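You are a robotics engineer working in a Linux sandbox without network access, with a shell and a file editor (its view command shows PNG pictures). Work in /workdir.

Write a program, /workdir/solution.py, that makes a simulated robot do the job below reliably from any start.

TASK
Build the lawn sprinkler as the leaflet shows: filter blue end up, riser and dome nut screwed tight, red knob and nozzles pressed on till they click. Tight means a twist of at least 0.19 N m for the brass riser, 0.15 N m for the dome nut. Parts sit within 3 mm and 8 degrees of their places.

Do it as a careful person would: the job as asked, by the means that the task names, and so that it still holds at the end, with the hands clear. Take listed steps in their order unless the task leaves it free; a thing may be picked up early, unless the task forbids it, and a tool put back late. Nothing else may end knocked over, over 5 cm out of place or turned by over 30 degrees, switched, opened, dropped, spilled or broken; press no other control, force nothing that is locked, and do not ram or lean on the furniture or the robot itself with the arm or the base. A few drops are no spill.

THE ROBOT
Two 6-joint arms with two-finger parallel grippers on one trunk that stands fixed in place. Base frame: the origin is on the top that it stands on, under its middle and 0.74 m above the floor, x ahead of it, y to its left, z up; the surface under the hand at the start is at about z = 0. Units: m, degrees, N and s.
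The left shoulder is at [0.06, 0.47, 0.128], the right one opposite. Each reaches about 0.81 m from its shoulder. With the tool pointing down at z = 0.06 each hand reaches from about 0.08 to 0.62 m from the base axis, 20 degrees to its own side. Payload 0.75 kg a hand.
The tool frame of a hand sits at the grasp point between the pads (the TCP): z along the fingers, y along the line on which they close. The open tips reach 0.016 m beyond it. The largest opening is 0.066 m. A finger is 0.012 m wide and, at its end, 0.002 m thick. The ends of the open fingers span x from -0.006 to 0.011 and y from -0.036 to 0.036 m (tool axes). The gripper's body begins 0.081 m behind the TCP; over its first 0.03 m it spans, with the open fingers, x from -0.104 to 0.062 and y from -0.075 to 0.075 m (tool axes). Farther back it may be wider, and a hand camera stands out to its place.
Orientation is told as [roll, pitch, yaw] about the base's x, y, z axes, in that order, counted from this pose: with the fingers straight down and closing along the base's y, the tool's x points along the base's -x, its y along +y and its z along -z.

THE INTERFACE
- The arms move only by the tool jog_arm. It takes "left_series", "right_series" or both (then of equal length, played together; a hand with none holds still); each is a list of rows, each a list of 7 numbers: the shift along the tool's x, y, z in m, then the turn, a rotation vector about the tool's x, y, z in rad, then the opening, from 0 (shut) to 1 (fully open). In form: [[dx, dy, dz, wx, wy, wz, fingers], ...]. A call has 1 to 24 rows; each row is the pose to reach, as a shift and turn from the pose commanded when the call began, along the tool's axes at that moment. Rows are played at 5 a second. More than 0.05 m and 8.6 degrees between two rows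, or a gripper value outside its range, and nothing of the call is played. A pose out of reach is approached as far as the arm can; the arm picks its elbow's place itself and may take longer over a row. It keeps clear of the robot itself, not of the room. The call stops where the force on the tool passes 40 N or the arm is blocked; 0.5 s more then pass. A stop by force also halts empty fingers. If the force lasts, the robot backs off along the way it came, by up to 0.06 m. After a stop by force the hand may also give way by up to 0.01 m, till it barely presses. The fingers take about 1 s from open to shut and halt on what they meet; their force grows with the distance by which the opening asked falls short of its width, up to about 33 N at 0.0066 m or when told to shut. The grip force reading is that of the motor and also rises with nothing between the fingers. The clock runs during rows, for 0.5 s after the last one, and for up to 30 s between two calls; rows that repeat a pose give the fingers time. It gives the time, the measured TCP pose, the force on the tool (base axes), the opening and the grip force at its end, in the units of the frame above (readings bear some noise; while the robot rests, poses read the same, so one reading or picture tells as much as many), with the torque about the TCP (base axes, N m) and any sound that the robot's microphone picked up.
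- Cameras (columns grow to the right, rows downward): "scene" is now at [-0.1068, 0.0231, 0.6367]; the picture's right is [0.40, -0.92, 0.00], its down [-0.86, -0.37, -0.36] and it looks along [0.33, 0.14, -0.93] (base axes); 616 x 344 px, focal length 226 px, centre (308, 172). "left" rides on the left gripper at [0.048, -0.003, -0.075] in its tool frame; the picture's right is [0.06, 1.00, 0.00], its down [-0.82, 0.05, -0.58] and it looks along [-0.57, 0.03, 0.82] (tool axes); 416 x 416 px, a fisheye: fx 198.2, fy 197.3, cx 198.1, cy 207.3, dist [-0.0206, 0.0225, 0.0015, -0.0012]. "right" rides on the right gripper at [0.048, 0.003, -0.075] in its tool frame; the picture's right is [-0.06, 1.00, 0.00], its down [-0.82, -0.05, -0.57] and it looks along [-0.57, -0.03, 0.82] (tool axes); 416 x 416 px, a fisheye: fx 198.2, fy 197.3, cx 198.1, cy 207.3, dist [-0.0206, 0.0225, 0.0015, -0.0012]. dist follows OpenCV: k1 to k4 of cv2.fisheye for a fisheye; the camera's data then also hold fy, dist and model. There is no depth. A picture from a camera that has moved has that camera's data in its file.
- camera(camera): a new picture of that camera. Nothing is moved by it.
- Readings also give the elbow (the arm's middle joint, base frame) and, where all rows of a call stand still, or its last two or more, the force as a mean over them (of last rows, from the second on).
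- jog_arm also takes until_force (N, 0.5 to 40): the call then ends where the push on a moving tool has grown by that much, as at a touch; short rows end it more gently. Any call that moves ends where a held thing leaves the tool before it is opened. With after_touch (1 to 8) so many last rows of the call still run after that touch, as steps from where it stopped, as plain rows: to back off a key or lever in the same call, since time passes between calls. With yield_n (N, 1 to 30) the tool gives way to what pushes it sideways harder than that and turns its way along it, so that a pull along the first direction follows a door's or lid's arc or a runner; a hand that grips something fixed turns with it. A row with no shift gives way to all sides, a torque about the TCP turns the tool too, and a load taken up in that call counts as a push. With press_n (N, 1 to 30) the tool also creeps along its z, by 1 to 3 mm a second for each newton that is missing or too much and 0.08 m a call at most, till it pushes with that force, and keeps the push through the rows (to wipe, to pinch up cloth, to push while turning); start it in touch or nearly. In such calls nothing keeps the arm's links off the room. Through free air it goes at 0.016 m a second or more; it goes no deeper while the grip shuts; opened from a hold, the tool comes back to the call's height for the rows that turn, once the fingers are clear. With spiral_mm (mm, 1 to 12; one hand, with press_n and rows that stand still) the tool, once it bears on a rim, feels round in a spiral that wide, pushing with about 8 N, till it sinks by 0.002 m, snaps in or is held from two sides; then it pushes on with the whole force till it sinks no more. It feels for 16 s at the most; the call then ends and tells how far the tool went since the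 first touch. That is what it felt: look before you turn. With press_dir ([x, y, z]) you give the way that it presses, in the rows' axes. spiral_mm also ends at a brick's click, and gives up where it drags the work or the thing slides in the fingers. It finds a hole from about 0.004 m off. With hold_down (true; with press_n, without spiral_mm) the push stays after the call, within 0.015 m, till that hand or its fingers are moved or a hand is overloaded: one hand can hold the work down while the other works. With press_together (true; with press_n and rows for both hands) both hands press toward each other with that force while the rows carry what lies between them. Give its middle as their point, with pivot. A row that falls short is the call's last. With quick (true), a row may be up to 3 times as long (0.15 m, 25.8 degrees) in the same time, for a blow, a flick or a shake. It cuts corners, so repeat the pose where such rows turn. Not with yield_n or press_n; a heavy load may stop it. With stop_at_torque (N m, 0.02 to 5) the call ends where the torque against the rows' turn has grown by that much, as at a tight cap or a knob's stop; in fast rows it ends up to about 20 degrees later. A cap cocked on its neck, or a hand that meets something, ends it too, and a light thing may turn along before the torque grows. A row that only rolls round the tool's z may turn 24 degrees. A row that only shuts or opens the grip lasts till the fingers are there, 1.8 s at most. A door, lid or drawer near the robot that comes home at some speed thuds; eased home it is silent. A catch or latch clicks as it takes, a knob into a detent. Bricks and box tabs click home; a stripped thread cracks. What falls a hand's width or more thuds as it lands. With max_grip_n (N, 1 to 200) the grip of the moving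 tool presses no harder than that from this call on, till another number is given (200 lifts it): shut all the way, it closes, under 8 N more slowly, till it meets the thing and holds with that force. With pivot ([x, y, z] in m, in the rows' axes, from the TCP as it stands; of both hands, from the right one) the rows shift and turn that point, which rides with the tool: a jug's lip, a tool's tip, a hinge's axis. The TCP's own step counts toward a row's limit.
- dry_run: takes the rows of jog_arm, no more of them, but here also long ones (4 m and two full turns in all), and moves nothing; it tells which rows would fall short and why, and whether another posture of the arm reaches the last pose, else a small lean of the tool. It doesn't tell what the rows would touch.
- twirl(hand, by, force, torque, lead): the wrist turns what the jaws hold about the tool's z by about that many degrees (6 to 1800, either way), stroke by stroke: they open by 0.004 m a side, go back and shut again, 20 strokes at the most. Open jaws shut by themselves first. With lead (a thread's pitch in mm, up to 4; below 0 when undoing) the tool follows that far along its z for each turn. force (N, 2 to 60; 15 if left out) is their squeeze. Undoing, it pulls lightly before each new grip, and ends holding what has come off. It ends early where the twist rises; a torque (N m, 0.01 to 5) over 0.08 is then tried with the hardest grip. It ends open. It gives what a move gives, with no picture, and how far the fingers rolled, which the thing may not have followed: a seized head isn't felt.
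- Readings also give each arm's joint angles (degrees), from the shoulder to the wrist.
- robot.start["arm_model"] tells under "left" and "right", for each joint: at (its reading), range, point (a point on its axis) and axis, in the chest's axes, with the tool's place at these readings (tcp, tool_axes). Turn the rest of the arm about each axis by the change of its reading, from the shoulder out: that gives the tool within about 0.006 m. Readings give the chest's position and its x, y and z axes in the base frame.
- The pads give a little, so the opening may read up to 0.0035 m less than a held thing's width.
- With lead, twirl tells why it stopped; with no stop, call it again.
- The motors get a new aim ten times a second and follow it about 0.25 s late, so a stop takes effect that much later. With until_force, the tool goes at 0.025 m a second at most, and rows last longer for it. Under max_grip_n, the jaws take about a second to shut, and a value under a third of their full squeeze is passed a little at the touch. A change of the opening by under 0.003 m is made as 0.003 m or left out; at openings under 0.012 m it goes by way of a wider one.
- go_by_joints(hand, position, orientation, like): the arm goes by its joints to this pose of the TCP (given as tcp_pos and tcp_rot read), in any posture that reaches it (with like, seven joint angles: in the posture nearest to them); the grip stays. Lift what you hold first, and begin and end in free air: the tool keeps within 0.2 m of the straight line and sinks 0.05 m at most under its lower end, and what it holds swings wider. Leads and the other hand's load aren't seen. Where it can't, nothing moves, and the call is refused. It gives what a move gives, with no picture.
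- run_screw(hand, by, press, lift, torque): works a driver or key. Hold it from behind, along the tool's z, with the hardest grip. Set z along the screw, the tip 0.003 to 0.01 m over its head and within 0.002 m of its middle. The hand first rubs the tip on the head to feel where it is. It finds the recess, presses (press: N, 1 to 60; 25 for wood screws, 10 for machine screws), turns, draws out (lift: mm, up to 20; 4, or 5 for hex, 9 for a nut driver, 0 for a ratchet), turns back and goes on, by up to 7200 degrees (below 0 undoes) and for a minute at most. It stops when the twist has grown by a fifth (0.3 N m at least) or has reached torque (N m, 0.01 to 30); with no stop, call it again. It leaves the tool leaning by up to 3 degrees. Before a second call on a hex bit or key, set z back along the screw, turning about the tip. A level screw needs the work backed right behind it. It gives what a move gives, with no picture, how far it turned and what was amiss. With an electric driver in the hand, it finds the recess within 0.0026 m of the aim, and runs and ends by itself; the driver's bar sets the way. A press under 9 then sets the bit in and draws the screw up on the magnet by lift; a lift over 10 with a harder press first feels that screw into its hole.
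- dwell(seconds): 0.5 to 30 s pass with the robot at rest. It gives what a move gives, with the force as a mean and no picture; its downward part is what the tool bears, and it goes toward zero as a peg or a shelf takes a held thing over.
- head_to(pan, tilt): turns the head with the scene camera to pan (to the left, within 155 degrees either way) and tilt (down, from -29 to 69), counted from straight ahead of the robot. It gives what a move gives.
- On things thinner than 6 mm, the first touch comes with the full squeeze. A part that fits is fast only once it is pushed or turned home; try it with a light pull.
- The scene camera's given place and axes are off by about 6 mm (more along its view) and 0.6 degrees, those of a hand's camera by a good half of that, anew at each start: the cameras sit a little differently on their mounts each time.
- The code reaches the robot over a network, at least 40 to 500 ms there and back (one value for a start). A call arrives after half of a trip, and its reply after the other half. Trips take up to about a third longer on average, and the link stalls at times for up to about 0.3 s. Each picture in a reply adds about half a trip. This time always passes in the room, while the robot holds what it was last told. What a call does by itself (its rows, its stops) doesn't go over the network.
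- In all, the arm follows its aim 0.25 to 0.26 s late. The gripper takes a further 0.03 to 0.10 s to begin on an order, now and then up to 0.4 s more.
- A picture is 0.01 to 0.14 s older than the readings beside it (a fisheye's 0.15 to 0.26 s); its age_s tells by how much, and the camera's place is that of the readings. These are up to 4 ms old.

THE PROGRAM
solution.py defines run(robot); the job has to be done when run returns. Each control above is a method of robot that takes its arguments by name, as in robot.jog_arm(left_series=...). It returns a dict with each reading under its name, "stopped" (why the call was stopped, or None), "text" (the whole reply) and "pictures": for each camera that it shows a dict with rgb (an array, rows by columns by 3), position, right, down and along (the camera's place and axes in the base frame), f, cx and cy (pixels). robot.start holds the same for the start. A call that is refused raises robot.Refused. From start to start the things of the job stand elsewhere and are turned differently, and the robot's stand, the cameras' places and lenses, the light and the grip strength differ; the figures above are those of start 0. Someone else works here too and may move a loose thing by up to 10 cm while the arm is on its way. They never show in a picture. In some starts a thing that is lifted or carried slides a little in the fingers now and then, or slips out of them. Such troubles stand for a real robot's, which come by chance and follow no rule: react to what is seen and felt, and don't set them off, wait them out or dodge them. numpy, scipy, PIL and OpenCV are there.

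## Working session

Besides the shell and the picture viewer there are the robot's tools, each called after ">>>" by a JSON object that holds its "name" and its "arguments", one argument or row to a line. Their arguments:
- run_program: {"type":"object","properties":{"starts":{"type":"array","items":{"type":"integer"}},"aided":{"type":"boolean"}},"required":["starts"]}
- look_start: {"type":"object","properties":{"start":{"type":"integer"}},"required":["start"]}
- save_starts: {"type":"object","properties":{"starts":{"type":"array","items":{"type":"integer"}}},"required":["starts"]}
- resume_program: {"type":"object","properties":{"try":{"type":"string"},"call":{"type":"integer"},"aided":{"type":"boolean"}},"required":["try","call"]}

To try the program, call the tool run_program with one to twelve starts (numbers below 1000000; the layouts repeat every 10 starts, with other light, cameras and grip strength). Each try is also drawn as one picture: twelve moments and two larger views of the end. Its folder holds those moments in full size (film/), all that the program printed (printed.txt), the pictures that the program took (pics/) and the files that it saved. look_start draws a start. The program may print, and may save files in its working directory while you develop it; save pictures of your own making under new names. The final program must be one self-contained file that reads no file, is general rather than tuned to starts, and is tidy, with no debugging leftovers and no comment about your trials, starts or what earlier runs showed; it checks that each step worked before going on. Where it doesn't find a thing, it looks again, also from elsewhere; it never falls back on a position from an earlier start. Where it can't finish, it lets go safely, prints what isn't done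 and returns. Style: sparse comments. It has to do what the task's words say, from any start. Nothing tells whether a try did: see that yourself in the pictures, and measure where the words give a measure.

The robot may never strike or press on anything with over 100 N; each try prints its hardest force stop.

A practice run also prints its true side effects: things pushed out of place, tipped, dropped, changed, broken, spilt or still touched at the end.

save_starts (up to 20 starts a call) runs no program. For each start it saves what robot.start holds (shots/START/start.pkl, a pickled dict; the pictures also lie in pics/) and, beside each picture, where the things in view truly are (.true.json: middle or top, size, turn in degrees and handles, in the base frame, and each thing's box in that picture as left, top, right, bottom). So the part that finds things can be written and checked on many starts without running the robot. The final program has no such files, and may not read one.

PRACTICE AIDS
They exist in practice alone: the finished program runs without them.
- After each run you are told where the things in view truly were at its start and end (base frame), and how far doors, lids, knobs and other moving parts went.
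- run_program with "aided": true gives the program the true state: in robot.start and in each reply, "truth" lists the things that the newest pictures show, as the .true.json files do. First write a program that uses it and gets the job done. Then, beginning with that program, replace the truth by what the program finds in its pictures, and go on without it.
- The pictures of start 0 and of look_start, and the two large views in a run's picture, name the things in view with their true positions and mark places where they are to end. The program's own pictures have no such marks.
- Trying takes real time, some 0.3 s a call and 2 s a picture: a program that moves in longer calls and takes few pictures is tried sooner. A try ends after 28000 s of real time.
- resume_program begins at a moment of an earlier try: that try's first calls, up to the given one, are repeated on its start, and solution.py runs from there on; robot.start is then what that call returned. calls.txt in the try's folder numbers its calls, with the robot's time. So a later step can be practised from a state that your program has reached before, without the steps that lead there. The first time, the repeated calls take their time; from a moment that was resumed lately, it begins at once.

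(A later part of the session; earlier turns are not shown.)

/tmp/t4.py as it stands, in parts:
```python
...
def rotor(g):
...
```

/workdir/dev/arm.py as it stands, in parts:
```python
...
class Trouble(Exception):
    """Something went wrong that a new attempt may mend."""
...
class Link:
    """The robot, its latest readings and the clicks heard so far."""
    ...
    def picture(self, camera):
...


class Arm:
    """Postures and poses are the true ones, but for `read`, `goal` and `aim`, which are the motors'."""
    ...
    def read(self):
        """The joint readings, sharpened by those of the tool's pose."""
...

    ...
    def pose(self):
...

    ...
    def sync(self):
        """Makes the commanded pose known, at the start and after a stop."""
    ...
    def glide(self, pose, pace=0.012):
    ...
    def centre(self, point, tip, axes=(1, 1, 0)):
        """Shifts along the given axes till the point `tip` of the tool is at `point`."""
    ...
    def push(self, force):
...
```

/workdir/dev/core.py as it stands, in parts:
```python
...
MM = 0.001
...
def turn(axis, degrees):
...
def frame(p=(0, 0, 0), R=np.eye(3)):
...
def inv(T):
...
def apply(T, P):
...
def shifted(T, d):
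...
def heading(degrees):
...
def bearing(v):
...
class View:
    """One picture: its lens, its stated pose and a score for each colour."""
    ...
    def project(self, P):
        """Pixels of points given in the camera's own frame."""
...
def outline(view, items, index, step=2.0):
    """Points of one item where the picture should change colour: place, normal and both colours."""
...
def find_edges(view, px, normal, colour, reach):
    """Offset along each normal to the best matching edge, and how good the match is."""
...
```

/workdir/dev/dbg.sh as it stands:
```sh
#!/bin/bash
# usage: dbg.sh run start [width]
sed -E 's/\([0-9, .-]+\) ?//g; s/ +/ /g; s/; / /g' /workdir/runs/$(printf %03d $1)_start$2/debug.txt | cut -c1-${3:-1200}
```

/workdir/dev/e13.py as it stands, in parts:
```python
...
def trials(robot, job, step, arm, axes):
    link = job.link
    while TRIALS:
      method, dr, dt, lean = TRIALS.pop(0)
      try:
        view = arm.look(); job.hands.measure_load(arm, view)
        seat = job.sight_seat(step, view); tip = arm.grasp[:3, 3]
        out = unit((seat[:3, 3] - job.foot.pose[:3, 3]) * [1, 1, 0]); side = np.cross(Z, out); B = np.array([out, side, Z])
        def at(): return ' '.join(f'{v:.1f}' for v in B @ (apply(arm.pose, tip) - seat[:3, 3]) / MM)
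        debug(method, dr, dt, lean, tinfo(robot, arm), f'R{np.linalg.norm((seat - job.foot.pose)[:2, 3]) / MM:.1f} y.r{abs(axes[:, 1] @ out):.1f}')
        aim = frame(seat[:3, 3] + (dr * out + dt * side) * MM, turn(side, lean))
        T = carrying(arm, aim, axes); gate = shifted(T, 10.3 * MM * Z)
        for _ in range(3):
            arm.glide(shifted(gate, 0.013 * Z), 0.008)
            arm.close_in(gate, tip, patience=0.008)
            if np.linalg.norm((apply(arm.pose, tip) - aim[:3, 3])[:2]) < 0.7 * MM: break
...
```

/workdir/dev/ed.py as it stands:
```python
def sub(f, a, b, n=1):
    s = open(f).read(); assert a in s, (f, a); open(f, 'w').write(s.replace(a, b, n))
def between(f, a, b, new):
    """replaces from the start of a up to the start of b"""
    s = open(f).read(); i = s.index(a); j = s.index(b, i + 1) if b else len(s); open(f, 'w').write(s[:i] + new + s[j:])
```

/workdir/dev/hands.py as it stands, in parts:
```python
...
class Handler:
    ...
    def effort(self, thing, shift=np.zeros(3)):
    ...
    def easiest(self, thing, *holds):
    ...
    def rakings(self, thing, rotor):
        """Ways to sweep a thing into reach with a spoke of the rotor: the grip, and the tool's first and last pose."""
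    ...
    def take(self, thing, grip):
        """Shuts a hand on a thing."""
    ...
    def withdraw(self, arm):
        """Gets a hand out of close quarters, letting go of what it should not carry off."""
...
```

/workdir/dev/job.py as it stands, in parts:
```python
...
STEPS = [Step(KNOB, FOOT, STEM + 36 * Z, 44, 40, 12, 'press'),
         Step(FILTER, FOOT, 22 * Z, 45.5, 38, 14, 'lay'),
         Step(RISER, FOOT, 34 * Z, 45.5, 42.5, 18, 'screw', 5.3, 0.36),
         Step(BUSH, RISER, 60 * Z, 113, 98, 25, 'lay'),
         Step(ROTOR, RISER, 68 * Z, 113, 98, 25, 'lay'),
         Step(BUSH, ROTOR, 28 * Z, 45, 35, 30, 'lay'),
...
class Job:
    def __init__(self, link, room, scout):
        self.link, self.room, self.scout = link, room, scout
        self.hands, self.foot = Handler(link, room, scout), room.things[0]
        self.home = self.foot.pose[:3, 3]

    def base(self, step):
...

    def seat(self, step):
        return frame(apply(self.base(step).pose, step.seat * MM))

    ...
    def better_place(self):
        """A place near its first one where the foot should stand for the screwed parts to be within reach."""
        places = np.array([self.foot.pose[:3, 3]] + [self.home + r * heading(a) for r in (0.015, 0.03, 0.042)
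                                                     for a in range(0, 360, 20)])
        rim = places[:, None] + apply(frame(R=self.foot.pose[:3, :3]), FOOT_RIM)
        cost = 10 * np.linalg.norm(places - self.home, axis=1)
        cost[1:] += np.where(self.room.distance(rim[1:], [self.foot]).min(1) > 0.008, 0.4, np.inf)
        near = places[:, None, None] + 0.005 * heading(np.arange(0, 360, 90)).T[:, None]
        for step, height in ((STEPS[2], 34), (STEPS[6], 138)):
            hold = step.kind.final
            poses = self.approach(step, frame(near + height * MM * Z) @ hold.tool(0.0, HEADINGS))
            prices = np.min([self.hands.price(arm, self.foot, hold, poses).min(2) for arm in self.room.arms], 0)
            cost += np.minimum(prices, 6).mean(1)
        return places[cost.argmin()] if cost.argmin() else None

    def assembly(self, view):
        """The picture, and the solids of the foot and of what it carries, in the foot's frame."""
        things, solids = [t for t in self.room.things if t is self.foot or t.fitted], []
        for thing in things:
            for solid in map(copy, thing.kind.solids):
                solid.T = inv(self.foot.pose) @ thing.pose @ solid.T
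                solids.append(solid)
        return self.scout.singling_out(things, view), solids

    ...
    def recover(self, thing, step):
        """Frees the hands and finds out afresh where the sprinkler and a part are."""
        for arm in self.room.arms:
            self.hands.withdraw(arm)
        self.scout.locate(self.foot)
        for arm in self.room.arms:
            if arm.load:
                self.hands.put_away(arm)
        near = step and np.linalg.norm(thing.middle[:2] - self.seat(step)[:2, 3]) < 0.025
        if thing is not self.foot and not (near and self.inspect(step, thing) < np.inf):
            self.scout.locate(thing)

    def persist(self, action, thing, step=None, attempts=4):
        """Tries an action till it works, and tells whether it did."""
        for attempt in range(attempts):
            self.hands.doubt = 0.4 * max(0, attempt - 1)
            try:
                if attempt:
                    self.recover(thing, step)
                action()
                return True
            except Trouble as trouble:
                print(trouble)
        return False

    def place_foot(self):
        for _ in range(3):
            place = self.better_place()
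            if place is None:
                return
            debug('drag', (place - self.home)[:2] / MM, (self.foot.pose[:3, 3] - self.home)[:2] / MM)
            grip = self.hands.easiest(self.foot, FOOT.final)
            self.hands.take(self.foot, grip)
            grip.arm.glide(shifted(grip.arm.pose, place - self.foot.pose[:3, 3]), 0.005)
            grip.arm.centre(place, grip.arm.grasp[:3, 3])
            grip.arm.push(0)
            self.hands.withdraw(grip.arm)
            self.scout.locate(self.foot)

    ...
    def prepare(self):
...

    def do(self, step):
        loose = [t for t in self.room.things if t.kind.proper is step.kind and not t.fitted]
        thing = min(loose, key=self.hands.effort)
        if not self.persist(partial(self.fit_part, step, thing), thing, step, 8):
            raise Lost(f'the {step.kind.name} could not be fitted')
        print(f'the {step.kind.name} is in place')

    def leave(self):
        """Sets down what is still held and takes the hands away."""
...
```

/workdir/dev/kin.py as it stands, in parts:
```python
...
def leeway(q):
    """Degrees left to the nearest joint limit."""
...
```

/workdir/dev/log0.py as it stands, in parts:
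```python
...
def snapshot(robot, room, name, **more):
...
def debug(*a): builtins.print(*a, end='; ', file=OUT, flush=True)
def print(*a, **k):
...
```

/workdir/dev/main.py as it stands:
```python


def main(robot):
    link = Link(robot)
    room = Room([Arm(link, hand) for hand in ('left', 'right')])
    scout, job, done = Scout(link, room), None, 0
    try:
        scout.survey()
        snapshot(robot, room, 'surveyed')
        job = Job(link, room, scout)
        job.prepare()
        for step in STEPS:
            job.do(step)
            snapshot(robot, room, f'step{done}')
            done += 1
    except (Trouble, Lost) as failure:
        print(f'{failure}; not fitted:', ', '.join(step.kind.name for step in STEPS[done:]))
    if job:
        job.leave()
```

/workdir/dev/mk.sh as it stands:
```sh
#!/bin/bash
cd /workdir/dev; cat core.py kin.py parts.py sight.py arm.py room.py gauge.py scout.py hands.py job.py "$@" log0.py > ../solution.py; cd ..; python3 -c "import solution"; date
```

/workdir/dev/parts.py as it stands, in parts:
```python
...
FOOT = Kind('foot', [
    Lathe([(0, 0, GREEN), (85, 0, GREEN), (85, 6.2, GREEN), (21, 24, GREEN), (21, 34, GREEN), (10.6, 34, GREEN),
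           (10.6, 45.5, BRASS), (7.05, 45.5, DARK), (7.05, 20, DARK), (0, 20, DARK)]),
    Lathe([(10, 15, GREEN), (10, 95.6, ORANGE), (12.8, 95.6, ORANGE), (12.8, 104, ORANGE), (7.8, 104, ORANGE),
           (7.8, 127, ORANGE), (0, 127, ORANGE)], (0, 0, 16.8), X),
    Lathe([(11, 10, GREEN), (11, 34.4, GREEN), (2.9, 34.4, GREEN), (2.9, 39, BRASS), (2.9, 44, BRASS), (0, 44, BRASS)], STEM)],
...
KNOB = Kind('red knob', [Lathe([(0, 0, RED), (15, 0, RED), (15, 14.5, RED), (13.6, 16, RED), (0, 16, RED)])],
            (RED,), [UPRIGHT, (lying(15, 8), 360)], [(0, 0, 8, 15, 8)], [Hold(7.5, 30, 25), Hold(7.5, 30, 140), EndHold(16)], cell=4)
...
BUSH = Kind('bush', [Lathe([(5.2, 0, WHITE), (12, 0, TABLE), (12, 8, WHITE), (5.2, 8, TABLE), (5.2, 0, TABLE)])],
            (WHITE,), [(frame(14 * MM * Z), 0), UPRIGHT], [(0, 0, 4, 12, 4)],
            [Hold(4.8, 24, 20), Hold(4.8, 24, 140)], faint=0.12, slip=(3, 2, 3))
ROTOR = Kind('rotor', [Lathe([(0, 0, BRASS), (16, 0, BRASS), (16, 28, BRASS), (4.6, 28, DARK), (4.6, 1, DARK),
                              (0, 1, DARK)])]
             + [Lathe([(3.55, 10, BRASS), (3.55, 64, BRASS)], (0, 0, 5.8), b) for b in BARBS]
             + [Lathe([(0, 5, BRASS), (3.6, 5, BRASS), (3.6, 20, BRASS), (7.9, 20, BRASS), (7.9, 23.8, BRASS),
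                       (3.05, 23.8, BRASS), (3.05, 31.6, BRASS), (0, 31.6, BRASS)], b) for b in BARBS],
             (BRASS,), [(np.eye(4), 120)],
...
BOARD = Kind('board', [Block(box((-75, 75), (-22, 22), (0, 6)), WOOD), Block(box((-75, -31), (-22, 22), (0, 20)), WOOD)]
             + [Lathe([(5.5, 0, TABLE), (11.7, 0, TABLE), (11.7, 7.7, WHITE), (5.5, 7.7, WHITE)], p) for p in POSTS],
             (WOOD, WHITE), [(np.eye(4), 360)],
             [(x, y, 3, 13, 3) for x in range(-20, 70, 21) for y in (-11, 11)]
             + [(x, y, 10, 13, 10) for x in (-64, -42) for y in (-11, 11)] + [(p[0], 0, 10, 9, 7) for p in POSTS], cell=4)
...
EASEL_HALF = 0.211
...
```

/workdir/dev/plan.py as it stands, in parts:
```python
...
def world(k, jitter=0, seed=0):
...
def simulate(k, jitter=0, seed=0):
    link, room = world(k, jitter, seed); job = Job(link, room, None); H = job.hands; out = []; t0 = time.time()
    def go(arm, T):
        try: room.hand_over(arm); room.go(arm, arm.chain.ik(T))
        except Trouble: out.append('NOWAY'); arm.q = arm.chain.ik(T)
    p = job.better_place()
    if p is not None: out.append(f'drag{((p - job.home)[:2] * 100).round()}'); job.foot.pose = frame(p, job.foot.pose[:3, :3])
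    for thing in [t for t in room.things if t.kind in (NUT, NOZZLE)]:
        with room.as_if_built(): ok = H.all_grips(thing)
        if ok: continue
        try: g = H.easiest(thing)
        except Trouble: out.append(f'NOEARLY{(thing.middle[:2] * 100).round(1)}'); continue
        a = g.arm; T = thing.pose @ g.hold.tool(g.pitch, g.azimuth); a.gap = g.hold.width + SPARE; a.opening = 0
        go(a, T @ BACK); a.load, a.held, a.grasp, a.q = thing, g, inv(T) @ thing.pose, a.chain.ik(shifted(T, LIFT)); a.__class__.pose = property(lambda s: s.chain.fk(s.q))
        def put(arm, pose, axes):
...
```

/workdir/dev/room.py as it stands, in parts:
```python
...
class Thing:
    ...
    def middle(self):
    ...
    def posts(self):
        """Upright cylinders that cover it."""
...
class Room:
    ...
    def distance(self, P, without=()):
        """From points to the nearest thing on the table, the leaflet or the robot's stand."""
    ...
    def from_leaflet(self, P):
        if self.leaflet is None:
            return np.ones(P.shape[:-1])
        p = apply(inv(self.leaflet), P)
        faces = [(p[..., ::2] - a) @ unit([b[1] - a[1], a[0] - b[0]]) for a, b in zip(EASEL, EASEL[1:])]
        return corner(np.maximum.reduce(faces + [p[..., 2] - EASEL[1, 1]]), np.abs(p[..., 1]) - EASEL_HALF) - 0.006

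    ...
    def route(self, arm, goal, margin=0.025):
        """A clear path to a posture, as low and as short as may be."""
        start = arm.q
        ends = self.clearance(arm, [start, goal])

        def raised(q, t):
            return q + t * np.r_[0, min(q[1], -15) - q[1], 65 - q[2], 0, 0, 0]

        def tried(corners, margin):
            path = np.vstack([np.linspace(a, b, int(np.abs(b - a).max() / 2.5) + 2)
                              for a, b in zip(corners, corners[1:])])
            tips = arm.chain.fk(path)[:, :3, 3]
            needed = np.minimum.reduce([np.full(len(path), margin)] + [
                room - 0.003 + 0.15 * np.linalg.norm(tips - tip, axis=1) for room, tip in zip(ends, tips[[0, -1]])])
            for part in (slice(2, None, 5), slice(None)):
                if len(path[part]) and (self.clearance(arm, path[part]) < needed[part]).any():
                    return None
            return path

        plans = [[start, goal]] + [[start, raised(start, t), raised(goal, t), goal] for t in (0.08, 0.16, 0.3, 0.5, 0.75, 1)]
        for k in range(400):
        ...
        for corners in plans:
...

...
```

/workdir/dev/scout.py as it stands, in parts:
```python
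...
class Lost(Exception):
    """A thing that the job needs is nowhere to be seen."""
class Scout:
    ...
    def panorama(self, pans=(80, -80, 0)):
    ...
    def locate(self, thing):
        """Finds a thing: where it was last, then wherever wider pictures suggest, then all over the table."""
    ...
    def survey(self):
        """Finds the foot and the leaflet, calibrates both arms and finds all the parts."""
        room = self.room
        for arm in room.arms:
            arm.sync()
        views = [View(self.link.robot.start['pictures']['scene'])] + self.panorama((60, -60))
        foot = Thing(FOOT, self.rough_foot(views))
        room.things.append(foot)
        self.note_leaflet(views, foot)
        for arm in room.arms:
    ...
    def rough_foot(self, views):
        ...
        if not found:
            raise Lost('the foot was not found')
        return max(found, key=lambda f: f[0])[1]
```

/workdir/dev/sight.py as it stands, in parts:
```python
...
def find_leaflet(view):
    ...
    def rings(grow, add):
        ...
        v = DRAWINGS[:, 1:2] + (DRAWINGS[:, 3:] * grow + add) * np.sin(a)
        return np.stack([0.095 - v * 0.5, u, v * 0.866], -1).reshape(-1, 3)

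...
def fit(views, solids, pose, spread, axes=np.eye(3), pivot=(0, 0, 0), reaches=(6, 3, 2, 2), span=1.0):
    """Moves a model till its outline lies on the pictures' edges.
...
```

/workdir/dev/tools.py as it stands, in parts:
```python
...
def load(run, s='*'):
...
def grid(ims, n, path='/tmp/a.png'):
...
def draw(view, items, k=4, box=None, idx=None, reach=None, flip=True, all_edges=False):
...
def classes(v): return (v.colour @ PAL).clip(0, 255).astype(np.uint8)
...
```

```bash
cd /workdir/dev; export PYTHONPATH=$PYTHONPATH:.; python3 - <<'E'
from ed import *
sub('sight.py', "[0.095 - v * 0.5, u, v * 0.866]", "[0.1015 - v * 0.5, u - 0.003, v * 0.866]")
sub('room.py', "np.abs(p[..., 1]) - EASEL_HALF) - 0.006", "np.abs(p[..., 1]) - EASEL_HALF) - 0.0025")
E
cat > mc2.py <<'E'
from plan import *
import collections
rng = np.random.default_rng(1); tot = collections.Counter()
for k in range(10):
    link, room = world(k); H = Job(link, room, None).hands; rotor = next(t for t in room.things if t.kind is ROTOR)
    for thing in room.things[1:]:
        if thing.kind in (BUSH, BOARD): continue
        home = thing.pose
        for n in range(9):
            m = apply(home, thing.kind.middle) * [1, 1, 0]
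            thing.pose = frame(m + rng.uniform(0.04, 0.1) * heading(rng.uniform(0, 360)), turn(Z, rng.uniform(-20, 20))) @ frame(-m) @ home
            if k == 8 and thing.kind is KNOB and n == 0: thing.pose = frame([-0.061, -0.277, 0])
            P = thing.posts()
            if (room.distance(np.column_stack([P[:, :2], 0 * P[:, 0]]), [thing]) - P[:, 2]).min() < 0.01: continue
            tag = 'ok'
            if H.effort(thing) == np.inf:
                tag = 'none'
                if thing is not rotor:
                    if list(H.rakings(thing, rotor)): tag = 'rake'
                    else:
                        keep = rotor.pose
                        for p in ((0.33, -0.36), (0.42, 0.33), (0.36, -0.02)):
                            rotor.pose = frame([*p, 0])
                            if list(H.rakings(thing, rotor)): tag = 'handover'; break
                        rotor.pose = keep
                print(k, thing.kind.name, thing.middle[:2].round(2), tag, end='; ')
            tot[tag] += 1
        thing.pose = home
print(tot)
E
time python3 mc2.py
```

```text
1 riser [0.58 0.05] rake; 1 nozzle [0.67 0.18] rake; 2 filter [ 0.73 -0.26] handover; 2 filter [ 0.74 -0.28] handover; 2 filter [ 0.72 -0.24] none; 2 filter [ 0.75 -0.24] none; 3 nozzle [0.04 0.28] rake; 4 nozzle [0.74 0.21] rake; 5 nozzle [0.04 0.31] rake; 5 dome nut [ 0.65 -0.13] none; 5 dome nut [ 0.67 -0.18] handover; 5 dome nut [ 0.66 -0.1 ] handover; 6 rotor [-0.02 -0.16] none; 6 nozzle [-0.03  0.13] none; 6 nozzle [0.08 0.09] none; 6 nozzle [-0.1   0.25] none; 6 nozzle [-0.08  0.28] none; 6 nozzle [-0.06  0.15] none; 6 nozzle [-0.05  0.19] none; 6 nozzle [0.   0.29] handover; 6 nozzle [-0.09  0.23] none; 7 riser [ 0.04 -0.18] rake; 8 filter [-0.04 -0.11] none; 8 filter [-0.05 -0.09] none; 8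 rotor [-0.04  0.19] none; 8 rotor [-0.05  0.23] none; 8 rotor [-0.06  0.27] none; 8 nozzle [-0.03  0.15] rake; 8 red knob [-0.06 -0.28] none; 8 red knob [-0.04 -0.34] none; 8 red knob [-0.   -0.34] none; 8 red knob [-0.03 -0.35] none; 9 nozzle [0.69 0.19] rake; 9 nozzle [0.69 0.17] rake; 9 nozzle [0.71 0.09] none; 9 nozzle [0.71 0.04] none; 9 nozzle [0.66 0.15] rake; 9 nozzle [0.61 0.06] rake; 9 nozzle [0.58 0.05] rake; 9 nozzle [0.73 0.08] none; 9 nozzle [0.72 0.09] none; 9 nozzle [0.7  0.03] none; Counter({'ok': 477, 'none': 25, 'rake': 12, 'handover': 5})
real	4m5.418s
user	4m5.313s
sys	0m0.248s
```

```bash
cd /workdir/dev; export PYTHONPATH=$PYTHONPATH:.; python3 - <<'E'
from ed import *
sub('room.py', '''        start = arm.q
        ends''', '''        if leeway(goal) < -2.5:
            raise Trouble(f'the {arm.hand} arm cannot reach')
        start = arm.q
        ends''')
sub('job.py', "        self.home = self.foot.pose[:3, 3]\n", "        self.dragged = np.zeros(3)\n")
between('job.py', "        places = np.array([self.foot.pose[:3, 3]] + [self.home", "        rim = places", '''        home = self.foot.pose[:3, 3] - self.dragged
        places = np.array([home + self.dragged] + [home + r * heading(a) for r in (0.015, 0.03, 0.04) for a in range(0, 360, 20)])
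''')
sub('job.py', "places - self.home, axis=1)", "places - home, axis=1)")
between('job.py', "            debug('drag'", "            self.scout.locate(self.foot)\n\n    def bring_out", '''            debug('drag', (place - self.foot.pose[:3, 3])[:2] / MM, self.dragged[:2] / MM)
            grip = self.hands.easiest(self.foot, FOOT.final)
            self.hands.take(self.foot, grip)
            way = place - self.foot.pose[:3, 3]
            self.dragged = self.dragged + way
            grip.arm.glide(shifted(grip.arm.pose, way), 0.005)
            grip.arm.centre(place, grip.arm.grasp[:3, 3])
            grip.arm.push(0)
            self.hands.withdraw(grip.arm)
''')
sub('job.py', '''    def do(self, step):
''', '''    def do(self, step):
        if step.base is FOOT:
            self.persist(self.place_foot, self.foot)
''')
sub('job.py', '''            except Trouble as trouble:
                print(trouble)
        return False''', '''            except (Trouble, ValueError) as trouble:
                print(trouble)
        return False''')
sub('scout.py', '''        room = self.room
        for arm in room.arms:
            arm.sync()
        views = [View(self.link.robot.start['pictures']['scene'])] + self.panorama((60, -60))
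        foot = Thing(FOOT, self.rough_foot(views))
        room.things.append(foot)
''', '''        room = self.room
        for arm in room.arms:
            arm.sync()
        views = [self.link.picture('scene')] + self.panorama((60, -60))
        foot = Thing(FOOT, self.rough_foot(views))
        room.things = [foot]
''')
sub('scout.py', "raise Lost('the foot was not found')", "raise Trouble('the foot was not found')")
open('main.py', 'w').write('''

def surveyed(scout):
    for _ in range(3):
        try:
            scout.survey()
            return True
        except (Trouble, Lost, ValueError) as trouble:
            print(trouble)
    return False


def main(robot):
    link = Link(robot)
    room = Room([Arm(link, hand) for hand in ('left', 'right')])
    scout, left = Scout(link, room), list(STEPS)
    if surveyed(scout):
        snapshot(robot, room, 'surveyed')
        job = Job(link, room, scout)
        try:
            job.prepare()
            while left:
                job.do(left[0])
                snapshot(robot, room, f'step{len(STEPS) - len(left)}')
                left.pop(0)
        except Lost as failure:
            print(failure)
        finally:
            job.leave()
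    print('not fitted: ' + ', '.join(step.kind.name for step in left) if left else 'the sprinkler is built')
''')
sub('plan.py', "job.home", "job.foot.pose[:3, 3]")
E
grep -n "self.home" *.py | grep -v _old; python3 plan.py 2 6 8; ./mk.sh main.py
```

```text
2 36s kno R-17 =0.8 | fil R45 > R-5 =1.1 | ris R90 >ly R-45 > R0 =0.7 | bus R35 > R-10 =0.9 | rot L-10 =0.6 | bus R40 > R-10 =1.3 | nut R0 =0.8 | noz L-45 > L-5 =0.7 | noz L-90 >ly L-45 > L-5 =0.8 | noz L-110 >ly R-45 > R-5 =0.8 |
6 18s early l-45(3)>[28. 31.]up early l1(5)>[24. 38.] kno L-17 =0.9 | fil L-5 =1.0 | ris L-90 >ly L-45 > L0 =0.7 | bus L-10 =0.9 | rot R-40 > L-10 =0.6 | bus L-10 =1.2 | nut L-17 > L0 =0.8 | noz L-5 =0.6 | noz L55 > L-10 =0.8 | noz R1(4) >ly L-45 > L-17 =1.0 |
8 26s kno R-45 > L-5 =0.6 | fil R-40 > L-5 =0.9 | ris R55 > L0 =0.5 | bus R-17 > L-5 =0.8 | rot L-35 > L-5 =0.5 | bus R-25 > L-10 =1.1 | nut R-5 > L0 =0.6 | noz L90 >ly L-45 > L0 =0.6 | noz L-90 >ly L45 > L-5 =0.6 | noz L-45 > L-5 =0.7 |
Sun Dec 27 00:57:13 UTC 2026
```

```bash
cd /workdir/dev; export PYTHONPATH=$PYTHONPATH:.; python3 - <<'E'
from ed import *
sub('job.py', "        cost[1:] += np.where(self.room.distance(rim[1:], [self.foot]).min(1) > 0.008, 0.4, np.inf)\n", "        cost[1:] += np.where(self.room.distance(rim[1:], self.built()).min(1) > 0.008, 0.4, np.inf)\n")
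sub('job.py', "    def seat(self, step):", "    def built(self):\n        return [t for t in self.room.things if t is self.foot or t.fitted]\n\n    def seat(self, step):")
sub('job.py', "things, solids = [t for t in self.room.things if t is self.foot or t.fitted], []", "things, solids = self.built(), []")
E
./mk.sh main.py
```

```text
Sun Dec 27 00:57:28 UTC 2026
```

>>> {"name": "run_program", "arguments": {
  "starts": [22,36,38,29,30,27],
  "aided": true
}}

```text
start 22: the program ran to its end; ended at 2574 s after 863 calls; force stops 0; side effects: none; picture: runs/041_start22/film.png
truly, at the start (base frame, m): sprinkler foot middle [0.296, 0.021, 0.023], turned 43.0 degrees; water filter middle [0.681, -0.211, 0.018], turned -162.0 degrees; nylon bush middle [0.628, -0.181, 0.018], turned 96.0 degrees; nylon bush middle [0.623, -0.132, 0.018], turned 96.0 degrees; sprinkler rotor middle [0.11, 0.235, 0.016], turned -124.0 degrees; brass riser middle [0.376, -0.125, 0.013], turned -168.0 degrees; spray nozzle middle [0.486, 0.055, 0.008], turned -156.0 degrees; spray nozzle middle [0.387, 0.159, 0.008], turned -126.0 degrees; spray nozzle middle [0.138, 0.115, 0.008], turned 35.0 degrees; dome nut middle [0.52, -0.396, 0.012], turned -43.0 degrees; flow knob middle [0.461, -0.276, 0.008], turned 24.0 degrees; leaflet middle [0.176, -0.263, 0.133], turned 144.0 degrees; parts board middle [0.622, -0.13, 0.01], turned 96.0 degrees
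truly, at the end (base frame, m): sprinkler foot middle [0.296, 0.021, 0.023], turned 43.0 degrees; water filter middle [0.681, -0.211, 0.018], turned -162.0 degrees; nylon bush middle [0.628, -0.181, 0.018], turned 96.0 degrees; nylon bush middle [0.623, -0.132, 0.018], turned 96.0 degrees; sprinkler rotor middle [0.028, 0.261, 0.016], turned -124.0 degrees; brass riser middle [0.376, -0.125, 0.013], turned -168.0 degrees; spray nozzle middle [0.486, 0.055, 0.008], turned -156.0 degrees; spray nozzle middle [0.387, 0.159, 0.008], turned -126.0 degrees; spray nozzle middle [0.138, 0.115, 0.008], turned 35.0 degrees; dome nut middle [0.52, -0.396, 0.012], turned -43.0 degrees; flow knob middle [0.461, -0.276, 0.008], turned 24.0 degrees
not fitted: red knob, filter, riser, bush, rotor, bush, dome nut, nozzle, nozzle, nozzle

start 36: the program ran to its end; ended at 1164 s after 634 calls; force stops 0; side effects: none; picture: runs/041_start36/film.png
truly, at the start (base frame, m): sprinkler foot middle [0.191, 0.141, 0.023], turned -138.0 degrees; water filter middle [0.287, 0.236, 0.018], turned 124.0 degrees; nylon bush middle [0.398, 0.469, 0.018], turned -112.0 degrees; nylon bush middle [0.38, 0.423, 0.018], turned -112.0 degrees; sprinkler rotor middle [0.028, -0.174, 0.016], turned 146.0 degrees; brass riser middle [0.141, 0.334, 0.013], turned -4.0 degrees; spray nozzle middle [0.037, 0.165, 0.008], turned -126.0 degrees; spray nozzle middle [-0.019, 0.211, 0.008], turned 99.0 degrees; spray nozzle middle [0.093, -0.022, 0.008], turned -139.0 degrees; dome nut middle [0.191, 0.42, 0.012], turned -55.0 degrees; flow knob middle [0.442, 0.353, 0.008], turned 166.0 degrees; parts board middle [0.379, 0.421, 0.01], turned -112.0 degrees; leaflet middle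 [0.525, 0.07, 0.133], turned -151.0 degrees
truly, at the end (base frame, m): sprinkler foot middle [0.193, 0.143, 0.023], turned -136.0 degrees; nylon bush middle [0.398, 0.469, 0.018], turned -112.0 degrees; nylon bush middle [0.38, 0.423, 0.018], turned -112.0 degrees; sprinkler rotor middle [0.028, -0.174, 0.016], turned 146.0 degrees; brass riser middle [0.208, 0.158, 0.092], turned 146.0 degrees; spray nozzle middle [0.026, 0.24, 0.008], turned 120.0 degrees; spray nozzle middle [0.271, 0.31, 0.008], turned -60.0 degrees; spray nozzle middle [0.093, -0.022, 0.008], turned -139.0 degrees; dome nut middle [0.191, 0.42, 0.012], turned -55.0 degrees; flow knob middle [0.164, 0.115, 0.044], turned -40.0 degrees
not fitted: riser, bush, rotor, bush, dome nut, nozzle, nozzle, nozzle

start 38: the program ran to its end; ended at 2030 s after 1269 calls; force stops 0; side effects: none; picture: runs/041_start38/film.png
truly, at the start (base frame, m): sprinkler foot middle [0.291, 0.113, 0.023], turned -103.0 degrees; water filter middle [0.038, -0.141, 0.018], turned -26.0 degrees; nylon bush middle [0.108, -0.168, 0.018], turned 92.0 degrees; nylon bush middle [0.107, -0.118, 0.018], turned 92.0 degrees; sprinkler rotor middle [0.009, 0.271, 0.016], turned 147.0 degrees; brass riser middle [0.287, -0.371, 0.013], turned -149.0 degrees; spray nozzle middle [0.215, 0.282, 0.008], turned 121.0 degrees; spray nozzle middle [0.06, 0.124, 0.008], turned -175.0 degrees; spray nozzle middle [0.321, 0.274, 0.008], turned 87.0 degrees; dome nut middle [0.193, -0.333, 0.012], turned 75.0 degrees; flow knob middle [-0.008, -0.297, 0.008], turned 178.0 degrees
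truly, at the end (base frame, m): sprinkler foot middle [0.284, 0.115, 0.023], turned -104.0 degrees; sprinkler rotor middle [0.286, 0.119, 0.118], turned 170.0 degrees; brass riser middle [0.289, 0.135, 0.091], turned 111.0 degrees; spray nozzle middle [0.237, 0.179, 0.137], turned 71.0 degrees; spray nozzle middle [0.277, 0.069, 0.137], turned -126.0 degrees; spray nozzle middle [0.353, 0.159, 0.137], turned 61.0 degrees; dome nut middle [0.289, 0.135, 0.151], turned 164.0 degrees; flow knob middle [0.274, 0.075, 0.044], turned 127.0 degrees

start 29: the program ran to its end; ended at 1176 s after 588 calls; force stops 0; side effects: none; picture: runs/041_start29/film.png
truly, at the start (base frame, m): sprinkler foot middle [0.392, 0.111, 0.023], turned 42.0 degrees; water filter middle [0.517, -0.015, 0.018], turned -119.0 degrees; nylon bush middle [0.146, -0.129, 0.018], turned 73.0 degrees; nylon bush middle [0.161, -0.081, 0.018], turned 73.0 degrees; sprinkler rotor middle [0.479, 0.415, 0.016], turned -113.0 degrees; brass riser middle [0.149, -0.26, 0.013], turned 157.0 degrees; spray nozzle middle [0.609, 0.204, 0.008], turned 141.0 degrees; spray nozzle middle [0.315, 0.211, 0.008], turned 143.0 degrees; spray nozzle middle [0.663, 0.076, 0.008], turned 43.0 degrees; dome nut middle [0.47, 0.006, 0.012], turned -120.0 degrees; flow knob middle [0.203, 0.071, 0.008], turned 150.0 degrees; leaflet middle [0.142, 0.254, 0.133], turned 37.0 degrees; parts board middle [0.161, -0.079, 0.01], turned 73.0 degrees
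truly, at the end (base frame, m): sprinkler foot middle [0.392, 0.111, 0.023], turned 42.0 degrees; nylon bush middle [0.146, -0.129, 0.018], turned 73.0 degrees; nylon bush middle [0.161, -0.081, 0.018], turned 73.0 degrees; sprinkler rotor middle [0.488, 0.411, 0.016], turned -113.0 degrees; brass riser middle [0.376, 0.097, 0.095], turned 31.0 degrees; spray nozzle middle [0.609, 0.204, 0.008], turned 141.0 degrees; spray nozzle middle [0.38, 0.235, 0.008], turned -31.0 degrees; spray nozzle middle [0.663, 0.076, 0.008], turned 43.0 degrees; dome nut middle [0.47, 0.006, 0.012], turned -120.0 degrees; flow knob middle [0.422, 0.139, 0.044], turned -177.0 degrees
not fitted: riser, bush, rotor, bush, dome nut, nozzle, nozzle, nozzle

start 30: the program ran to its end; ended at 1612 s after 1009 calls; force stops 0; side effects: none; picture: runs/041_start30/film.png
truly, at the start (base frame, m): sprinkler foot middle [0.157, 0.073, 0.023], turned -90.0 degrees; water filter middle [0.09, -0.241, 0.018], turned -89.0 degrees; nylon bush middle [0.354, -0.164, 0.018], turned 108.0 degrees; nylon bush middle [0.339, -0.117, 0.018], turned 108.0 degrees; sprinkler rotor middle [0.313, 0.336, 0.016], turned -76.0 degrees; brass riser middle [0.03, -0.11, 0.013], turned -17.0 degrees; spray nozzle middle [0.278, 0.195, 0.008], turned -6.0 degrees; spray nozzle middle [0.196, 0.524, 0.008], turned 153.0 degrees; spray nozzle middle [0.201, 0.211, 0.008], turned 16.0 degrees; dome nut middle [0.346, 0.085, 0.012], turned -105.0 degrees; flow knob middle [0.216, -0.259, 0.008], turned -132.0 degrees; parts board middle [0.338, -0.115, 0.01], turned 108.0 degrees
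truly, at the end (base frame, m): sprinkler foot middle [0.201, 0.074, 0.023], turned -87.0 degrees; nylon bush middle [0.2, 0.096, 0.134], turned 68.0 degrees; sprinkler rotor middle [0.204, 0.112, 0.118], turned -16.0 degrees; brass riser middle [0.2, 0.095, 0.091], turned -112.0 degrees; spray nozzle middle [0.218, 0.161, 0.137], turned -102.0 degrees; spray nozzle middle [0.134, 0.08, 0.137], turned 109.0 degrees; spray nozzle middle [0.247, 0.047, 0.137], turned 42.0 degrees; dome nut middle [0.2, 0.095, 0.151], turned 58.0 degrees; flow knob middle [0.203, 0.033, 0.044], turned -172.0 degrees

start 27: the program ran to its end; ended at 1670 s after 1033 calls; force stops 0; side effects: none; picture: runs/041_start27/film.png
truly, at the start (base frame, m): sprinkler foot middle [0.302, -0.095, 0.023], turned 24.0 degrees; water filter middle [0.163, -0.352, 0.018], turned 169.0 degrees; nylon bush middle [0.219, -0.385, 0.018], turned 84.0 degrees; nylon bush middle [0.225, -0.335, 0.018], turned 84.0 degrees; sprinkler rotor middle [0.068, 0.188, 0.016], turned 74.0 degrees; brass riser middle [0.076, -0.098, 0.013], turned 77.0 degrees; spray nozzle middle [0.219, 0.138, 0.008], turned -140.0 degrees; spray nozzle middle [0.127, 0.073, 0.008], turned 66.0 degrees; spray nozzle middle [0.203, 0.298, 0.008], turned 24.0 degrees; dome nut middle [0.252, -0.472, 0.012], turned 35.0 degrees; flow knob middle [0.299, -0.384, 0.008], turned 164.0 degrees; parts board middle [0.225, -0.333, 0.01], turned 84.0 degrees
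truly, at the end (base frame, m): sprinkler foot middle [0.302, -0.095, 0.023], turned 24.0 degrees; sprinkler rotor middle [0.273, -0.118, 0.118], turned 145.0 degrees; brass riser middle [0.283, -0.104, 0.091], turned 10.0 degrees; spray nozzle middle [0.244, -0.159, 0.137], turned -2.0 degrees; spray nozzle middle [0.35, -0.109, 0.137], turned -31.0 degrees; spray nozzle middle [0.253, -0.042, 0.137], turned 25.0 degrees; dome nut middle [0.283, -0.104, 0.151], turned -46.0 degrees; flow knob middle [0.34, -0.079, 0.044], turned 162.0 degrees
```

```bash
cd /workdir/dev; cat > sum.sh <<'E'
#!/bin/bash
# usage: sum.sh run -> troubles and key numbers for each start
for d in /workdir/runs/$(printf %03d $1)_start*; do s=${d##*start}; echo "== $s: $(./dbg.sh $1 $s 5000 | grep -v 'is in place' | grep -oE '(the|no) [a-zA-Z_ :,()0-9-]+ ?\[[0-9]+\]$' | cut -c1-110 | tr '\n' ';' | cut -c1-${2:-900})"; done
E
chmod +x sum.sh; ./sum.sh 41
```

```text
== 22: the board was not found [444];the board was not found [873];the board was not found [1303];
== 27: the sprinkler is built [1729];
== 29: the left arm was held up: stopped in row 8 (left hand): the held thing left the tool the commanded pose is now;the rotor is not where it was [341];the rotor is not where it was [374];the rotor is not where it was [408];the riser is not where it was [692];the riser is not in the fingers [798];the riser was not found [1031];
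== 30: the nozzle is not where it was [1137];the sprinkler is built [1699];
== 36: the red knob is not where it was [318];no grip on the riser was found [489];the fingers met something beside the riser [526];the riser is not in the fingers [818];the riser was not found [1058];
== 38: the left arm was held up: stopped in row 17 (left hand): the held thing left the tool the commanded pose is no;the sprinkler is built [2108];
```

```bash
cd /workdir/dev; for s in 29 36; do echo == $s; ./dbg.sh 41 $s 700; done; echo == 38;  ./dbg.sh 41 38 330 | grep -A2 "held up"
```

```text
== 29
left [ 0.01 0.28 -0.3 -1.8 0.35 0.65] 1.02 [379.99 101.4 ] 42.6 right [-0.02 0.07 0.3 2.99 -2.03 1.03] 0.95 [372.52 105.25] 43.1 take nozzle l 90 0.7 set [38. 23.]  rake [-69.3 -69.3] take rotor l 45 16.1 the left arm was held up: stopped in row 8 (left hand): the held thing left the tool the commanded pose is now the measured one [305]
rake [-69.3 -69.3] take rotor l 45 16.1 the rotor is not where it was [341]
rake [-69.3 -69.3] take rotor l 45 16.9 the rotor is not where it was [374]
rake [-69.3 -69.3] take rotor l 45 17.5 the rotor is not where it was [408]
take red knob l -5 1.2 gate [0.3 0.3] left [ 0.4 -0.7 0.6] 9 36.0 0 13 35.7 0 17 34.7 1  the red knob is in place [488]
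take filter r -25 0.9 gate [-0.4 0.4] left [ 0. 0.8 24.7] felt [ 1.4 2.8 -3.1]  rise -1.2 0.83 the filter is in place [594]
take riser r -110 0.6 set [ 28. -12.]  take riser l 55 1.7 set [49. 31.] up take riser l 0 0.4 the riser is not where it was [692]
take riser l 0 0.4 gate [ 0.2 -0.3] left [0.4 0. 6.2] r 234 4.3 the riser is not in the fingers [798]
the riser was not found [1031]
not fitted: riser, bush, rotor, bush, dome nut, nozzle, nozzle, nozzle [1033]
== 36
left [ 0.01 0.45 0.01 -2.98 -1.76 1.46] 1.22 [216.25 158.85] -136.8 right [-0. -0. -0.31 0.73 -0.62 4.94] 1.06 [209.29 155.9 ] -138.0 take nozzle l 1 4.5 set [27. 31.]  take nozzle l 55 2.9 set [ 2. 24.]  take red knob l -17 1.2 the red knob is not where it was [318]
take red knob l -17 1.2 gate [-0.4 0.1] left [-0.1 -1. 0.5] 9 36.9 0 13 35.7 1  the red knob is in place [417]
take filter l -5 0.4 gate [0.4 0.4] left [ 0.6 -0.5 24.7] felt [-0.2 0.3 1.2]  rise -0.5 0.79 the filter is in place [488]
no grip on the riser was found [489]
take riser l -70 5.8 the fingers met something beside the riser [526]
take riser l -70 8.6 set [31. 25.]  take riser l -40 2.5 set [38. 28.] up take riser l 0 0.5 gate [ 0.1 -0.3] left [ 0.2 -0.3 5.8] r 189 5.3 r 299 2.7 r 299 1.5 r 299 0.8 the riser is not in the fingers [818]
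the riser was not found [1058]
not fitted: riser, bush, rotor, bush, dome nut, nozzle, nozzle, nozzle [1060]
== 38
spin [8 8 8 7 7 7 3 7 8 8 8 8] take nozzle l -45 2.5 set [21. 31.] up the left arm was held up: stopped in row 17 (left hand): the held thing left the tool the commanded pose is now the measured one [1931]
spin [8 8 8 7 7 7 3 7 8 8 8 8] take nozzle l -45 2.8 set [28. 28.] up take nozzle l -5 0.6 gate [-0.3 -0. ] left [ 1.7 -0.9 1.7] -0.1,-0.2 0.0,-0.1 -0.0,0.3 -0.0,0.2 0.2,0.2 0.6,0.3 0.8,0.3 0.9,0.4 2.4,0.9 2.2,1.8 2.1,1.7 9 124.0 0 13 122.3 0 17 117.7 1  the nozzle is in place [2105]
the sprinkler is built [2108]
```

```bash
cd /workdir/dev; export PYTHONPATH=$PYTHONPATH:.; cat > /tmp/q.py <<'E'
from tools import *
L = load(41, 22); ims = []
for i, (n, kw, r) in enumerate(L[:300]):
    if n == 'note' and kw['tag'] == 'spot' and kw['kind'] == 'board':
        print(i, round(kw['score'], 2), round(kw['quality'], 2), kw['count'], (kw['pose'][:2, 3] * 1000).round(), round(bearing(kw['pose'][:3, 0])), end=' | ')
first = next(i for i, (n, kw, r) in enumerate(L) if n == 'note' and kw['tag'] == 'spot' and kw['kind'] == 'filter')
for i in range(first, 300):
    n, kw, r = L[i]
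    if n == 'camera' and len(ims) < 6:
        p = r['pictures'][kw['camera']]; ims += [p['rgb'][::-1, ::-1], classes(View(p))[::-1, ::-1]]; print(i, end=' ')
grid(ims[::2] + ims[1::2], 3)
E
python3 /tmp/q.py
```

```text
218 0.57 0.4 350 [ 624. -123.] 96 | 219 0.52 0.28 330 [621. -84.] 95 | 220 0.57 0.4 350 [ 624. -123.] 96 | 221 0.52 0.28 330 [621. -84.] 95 | 226 0.22 0.13 211 [-135. -337.] -110 | 227 0.21 0.19 215 [-153. -332.] -124 | 228 0.3 0.25 206 [-166. -357.] 140 | 229 0.27 0.17 171 [-248. -274.] -49 | 233 0.49 0.17 330 [619. -88.] 89 | 234 0.45 0.28 332 [620. -74.] -88 | 235 0.61 0.35 338 [ 621. -120.] 97 | 236 0.52 0.35 343 [ 619. -108.] -84 | 251 0.53 0.38 321 [ 621. -118.] 97 | 252 0.33 0.29 310 [ 624. -145.] 97 | 253 0.53 0.38 321 [ 621. -118.] 97 | 254 0.38 0.28 318 [617. -88.] 97 | 258 0.35 0.36 299 [-31. 645.] -134 | 259 0.29 0.3 320 [-19. 634.] -134 | 260 0.44 0.3 306 [-20. 710.] 134 | 261 0.42 0.31 306 [-20. 710.] 134 | 265 0.14 0.05 233 [-36. 273.] -126 | 266 0.12 0.1 225 [-56. 263.] -160 | 278 0.58 0.32 327 [ 623. -122.] 98 | 279 0.54 0.32 327 [617. -87.] 96 | 280 0.58 0.32 327 [ 623. -122.] 98 | 281 0.54 0.32 327 [617. -87.] 96 | 285 0.18 0.2 219 [-121. -362.] -108 | 286 0.18 0.18 214 [-133. -347.] -104 | 287 0.25 0.24 207 [ -90. -388.] 1 | 288 0.23 0.3 218 [-170. -364.] 131 | 212 217 225 
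```

View /tmp/a.png

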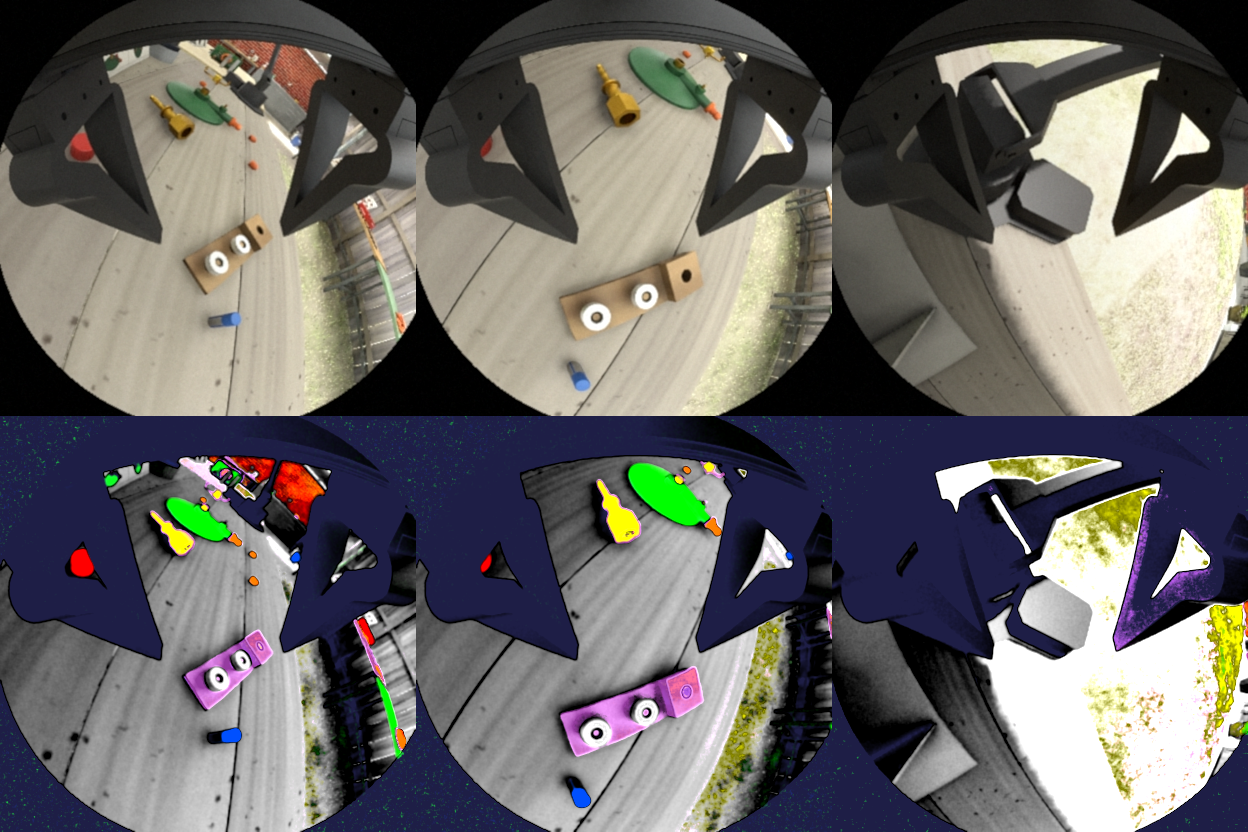

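```bash
cd /workdir/dev; export PYTHONPATH=$PYTHONPATH:.; cat > /tmp/q.py <<'E'
from tools import *
L = load(41, 22)
import re
txt = open('/workdir/runs/041_start22/debug.txt').read()[:400]; print(txt)
# recalibrate offline is costly: fit the board freely in the picture
p = L[217][2]['pictures']['right']; v = View(p)
pose = frame([0.622, -0.13, 0], turn(Z, 96))
f = fit([v], BOARD.solids, pose, (25, 25, 25, 6, 6, 6), reaches=(24, 16, 10, 6, 3, 2, 2)); print(f.quality, f.count, f.pose[:3, 3])
c = v.project(apply(inv(v.pose), f.pose[:3, 3])).round().astype(int)
im = draw(v, [(BOARD.solids, inv(v.pose) @ f.pose)], 6, (c[0] - 85, c[1] - 55, c[0] + 85, c[1] + 55), reach=2)
grid([im], 1)
P, px, nrm, col = outline(v, [(BOARD.solids, inv(v.pose) @ f.pose)], 0); o, m = find_edges(v, px, nrm, col, 2)
for key in set(map(tuple, np.sort(col.T, 1))):
    k = (np.sort(col.T, 1) == key).all(1); print(key, k.sum(), np.median(m[k]).round(2), (m[k] > 0.1).mean().round(2), np.median(np.abs(o[k])).round(2))
E
python3 /tmp/q.py
```

```text
left [ 0.01  0.57 -0.71 -2.25  3.   -5.81] 1.03 [279.77  10.62] 43.9; right [-0.01  0.1   0.12  1.72 -0.7  -0.04] 0.85 [278.36  10.89] 43.7; the board was not found [444]
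left [ 0.    0.36 -0.67 -2.22  3.03 -5.86] 1.17 [279.58  10.36] 44.0; right [-0.   -0.01  0.19  1.73 -0.68 -0.04] 0.78 [277.88  10.6 ] 43.6; the board was not found [873]
left [ 0.    0.4  -0.61 -2.23  3.05 -5.94] 1.13 [279.39  1
0.555029761780939 316 [ 0.62 -0.12 -0.01]
(np.int64(0), np.int64(7)) 228 0.93 0.91 0.63
(np.int64(6), np.int64(7)) 59 0.36 0.54 1.5
(np.int64(0), np.int64(6)) 28 0.11 0.57 0.73
```

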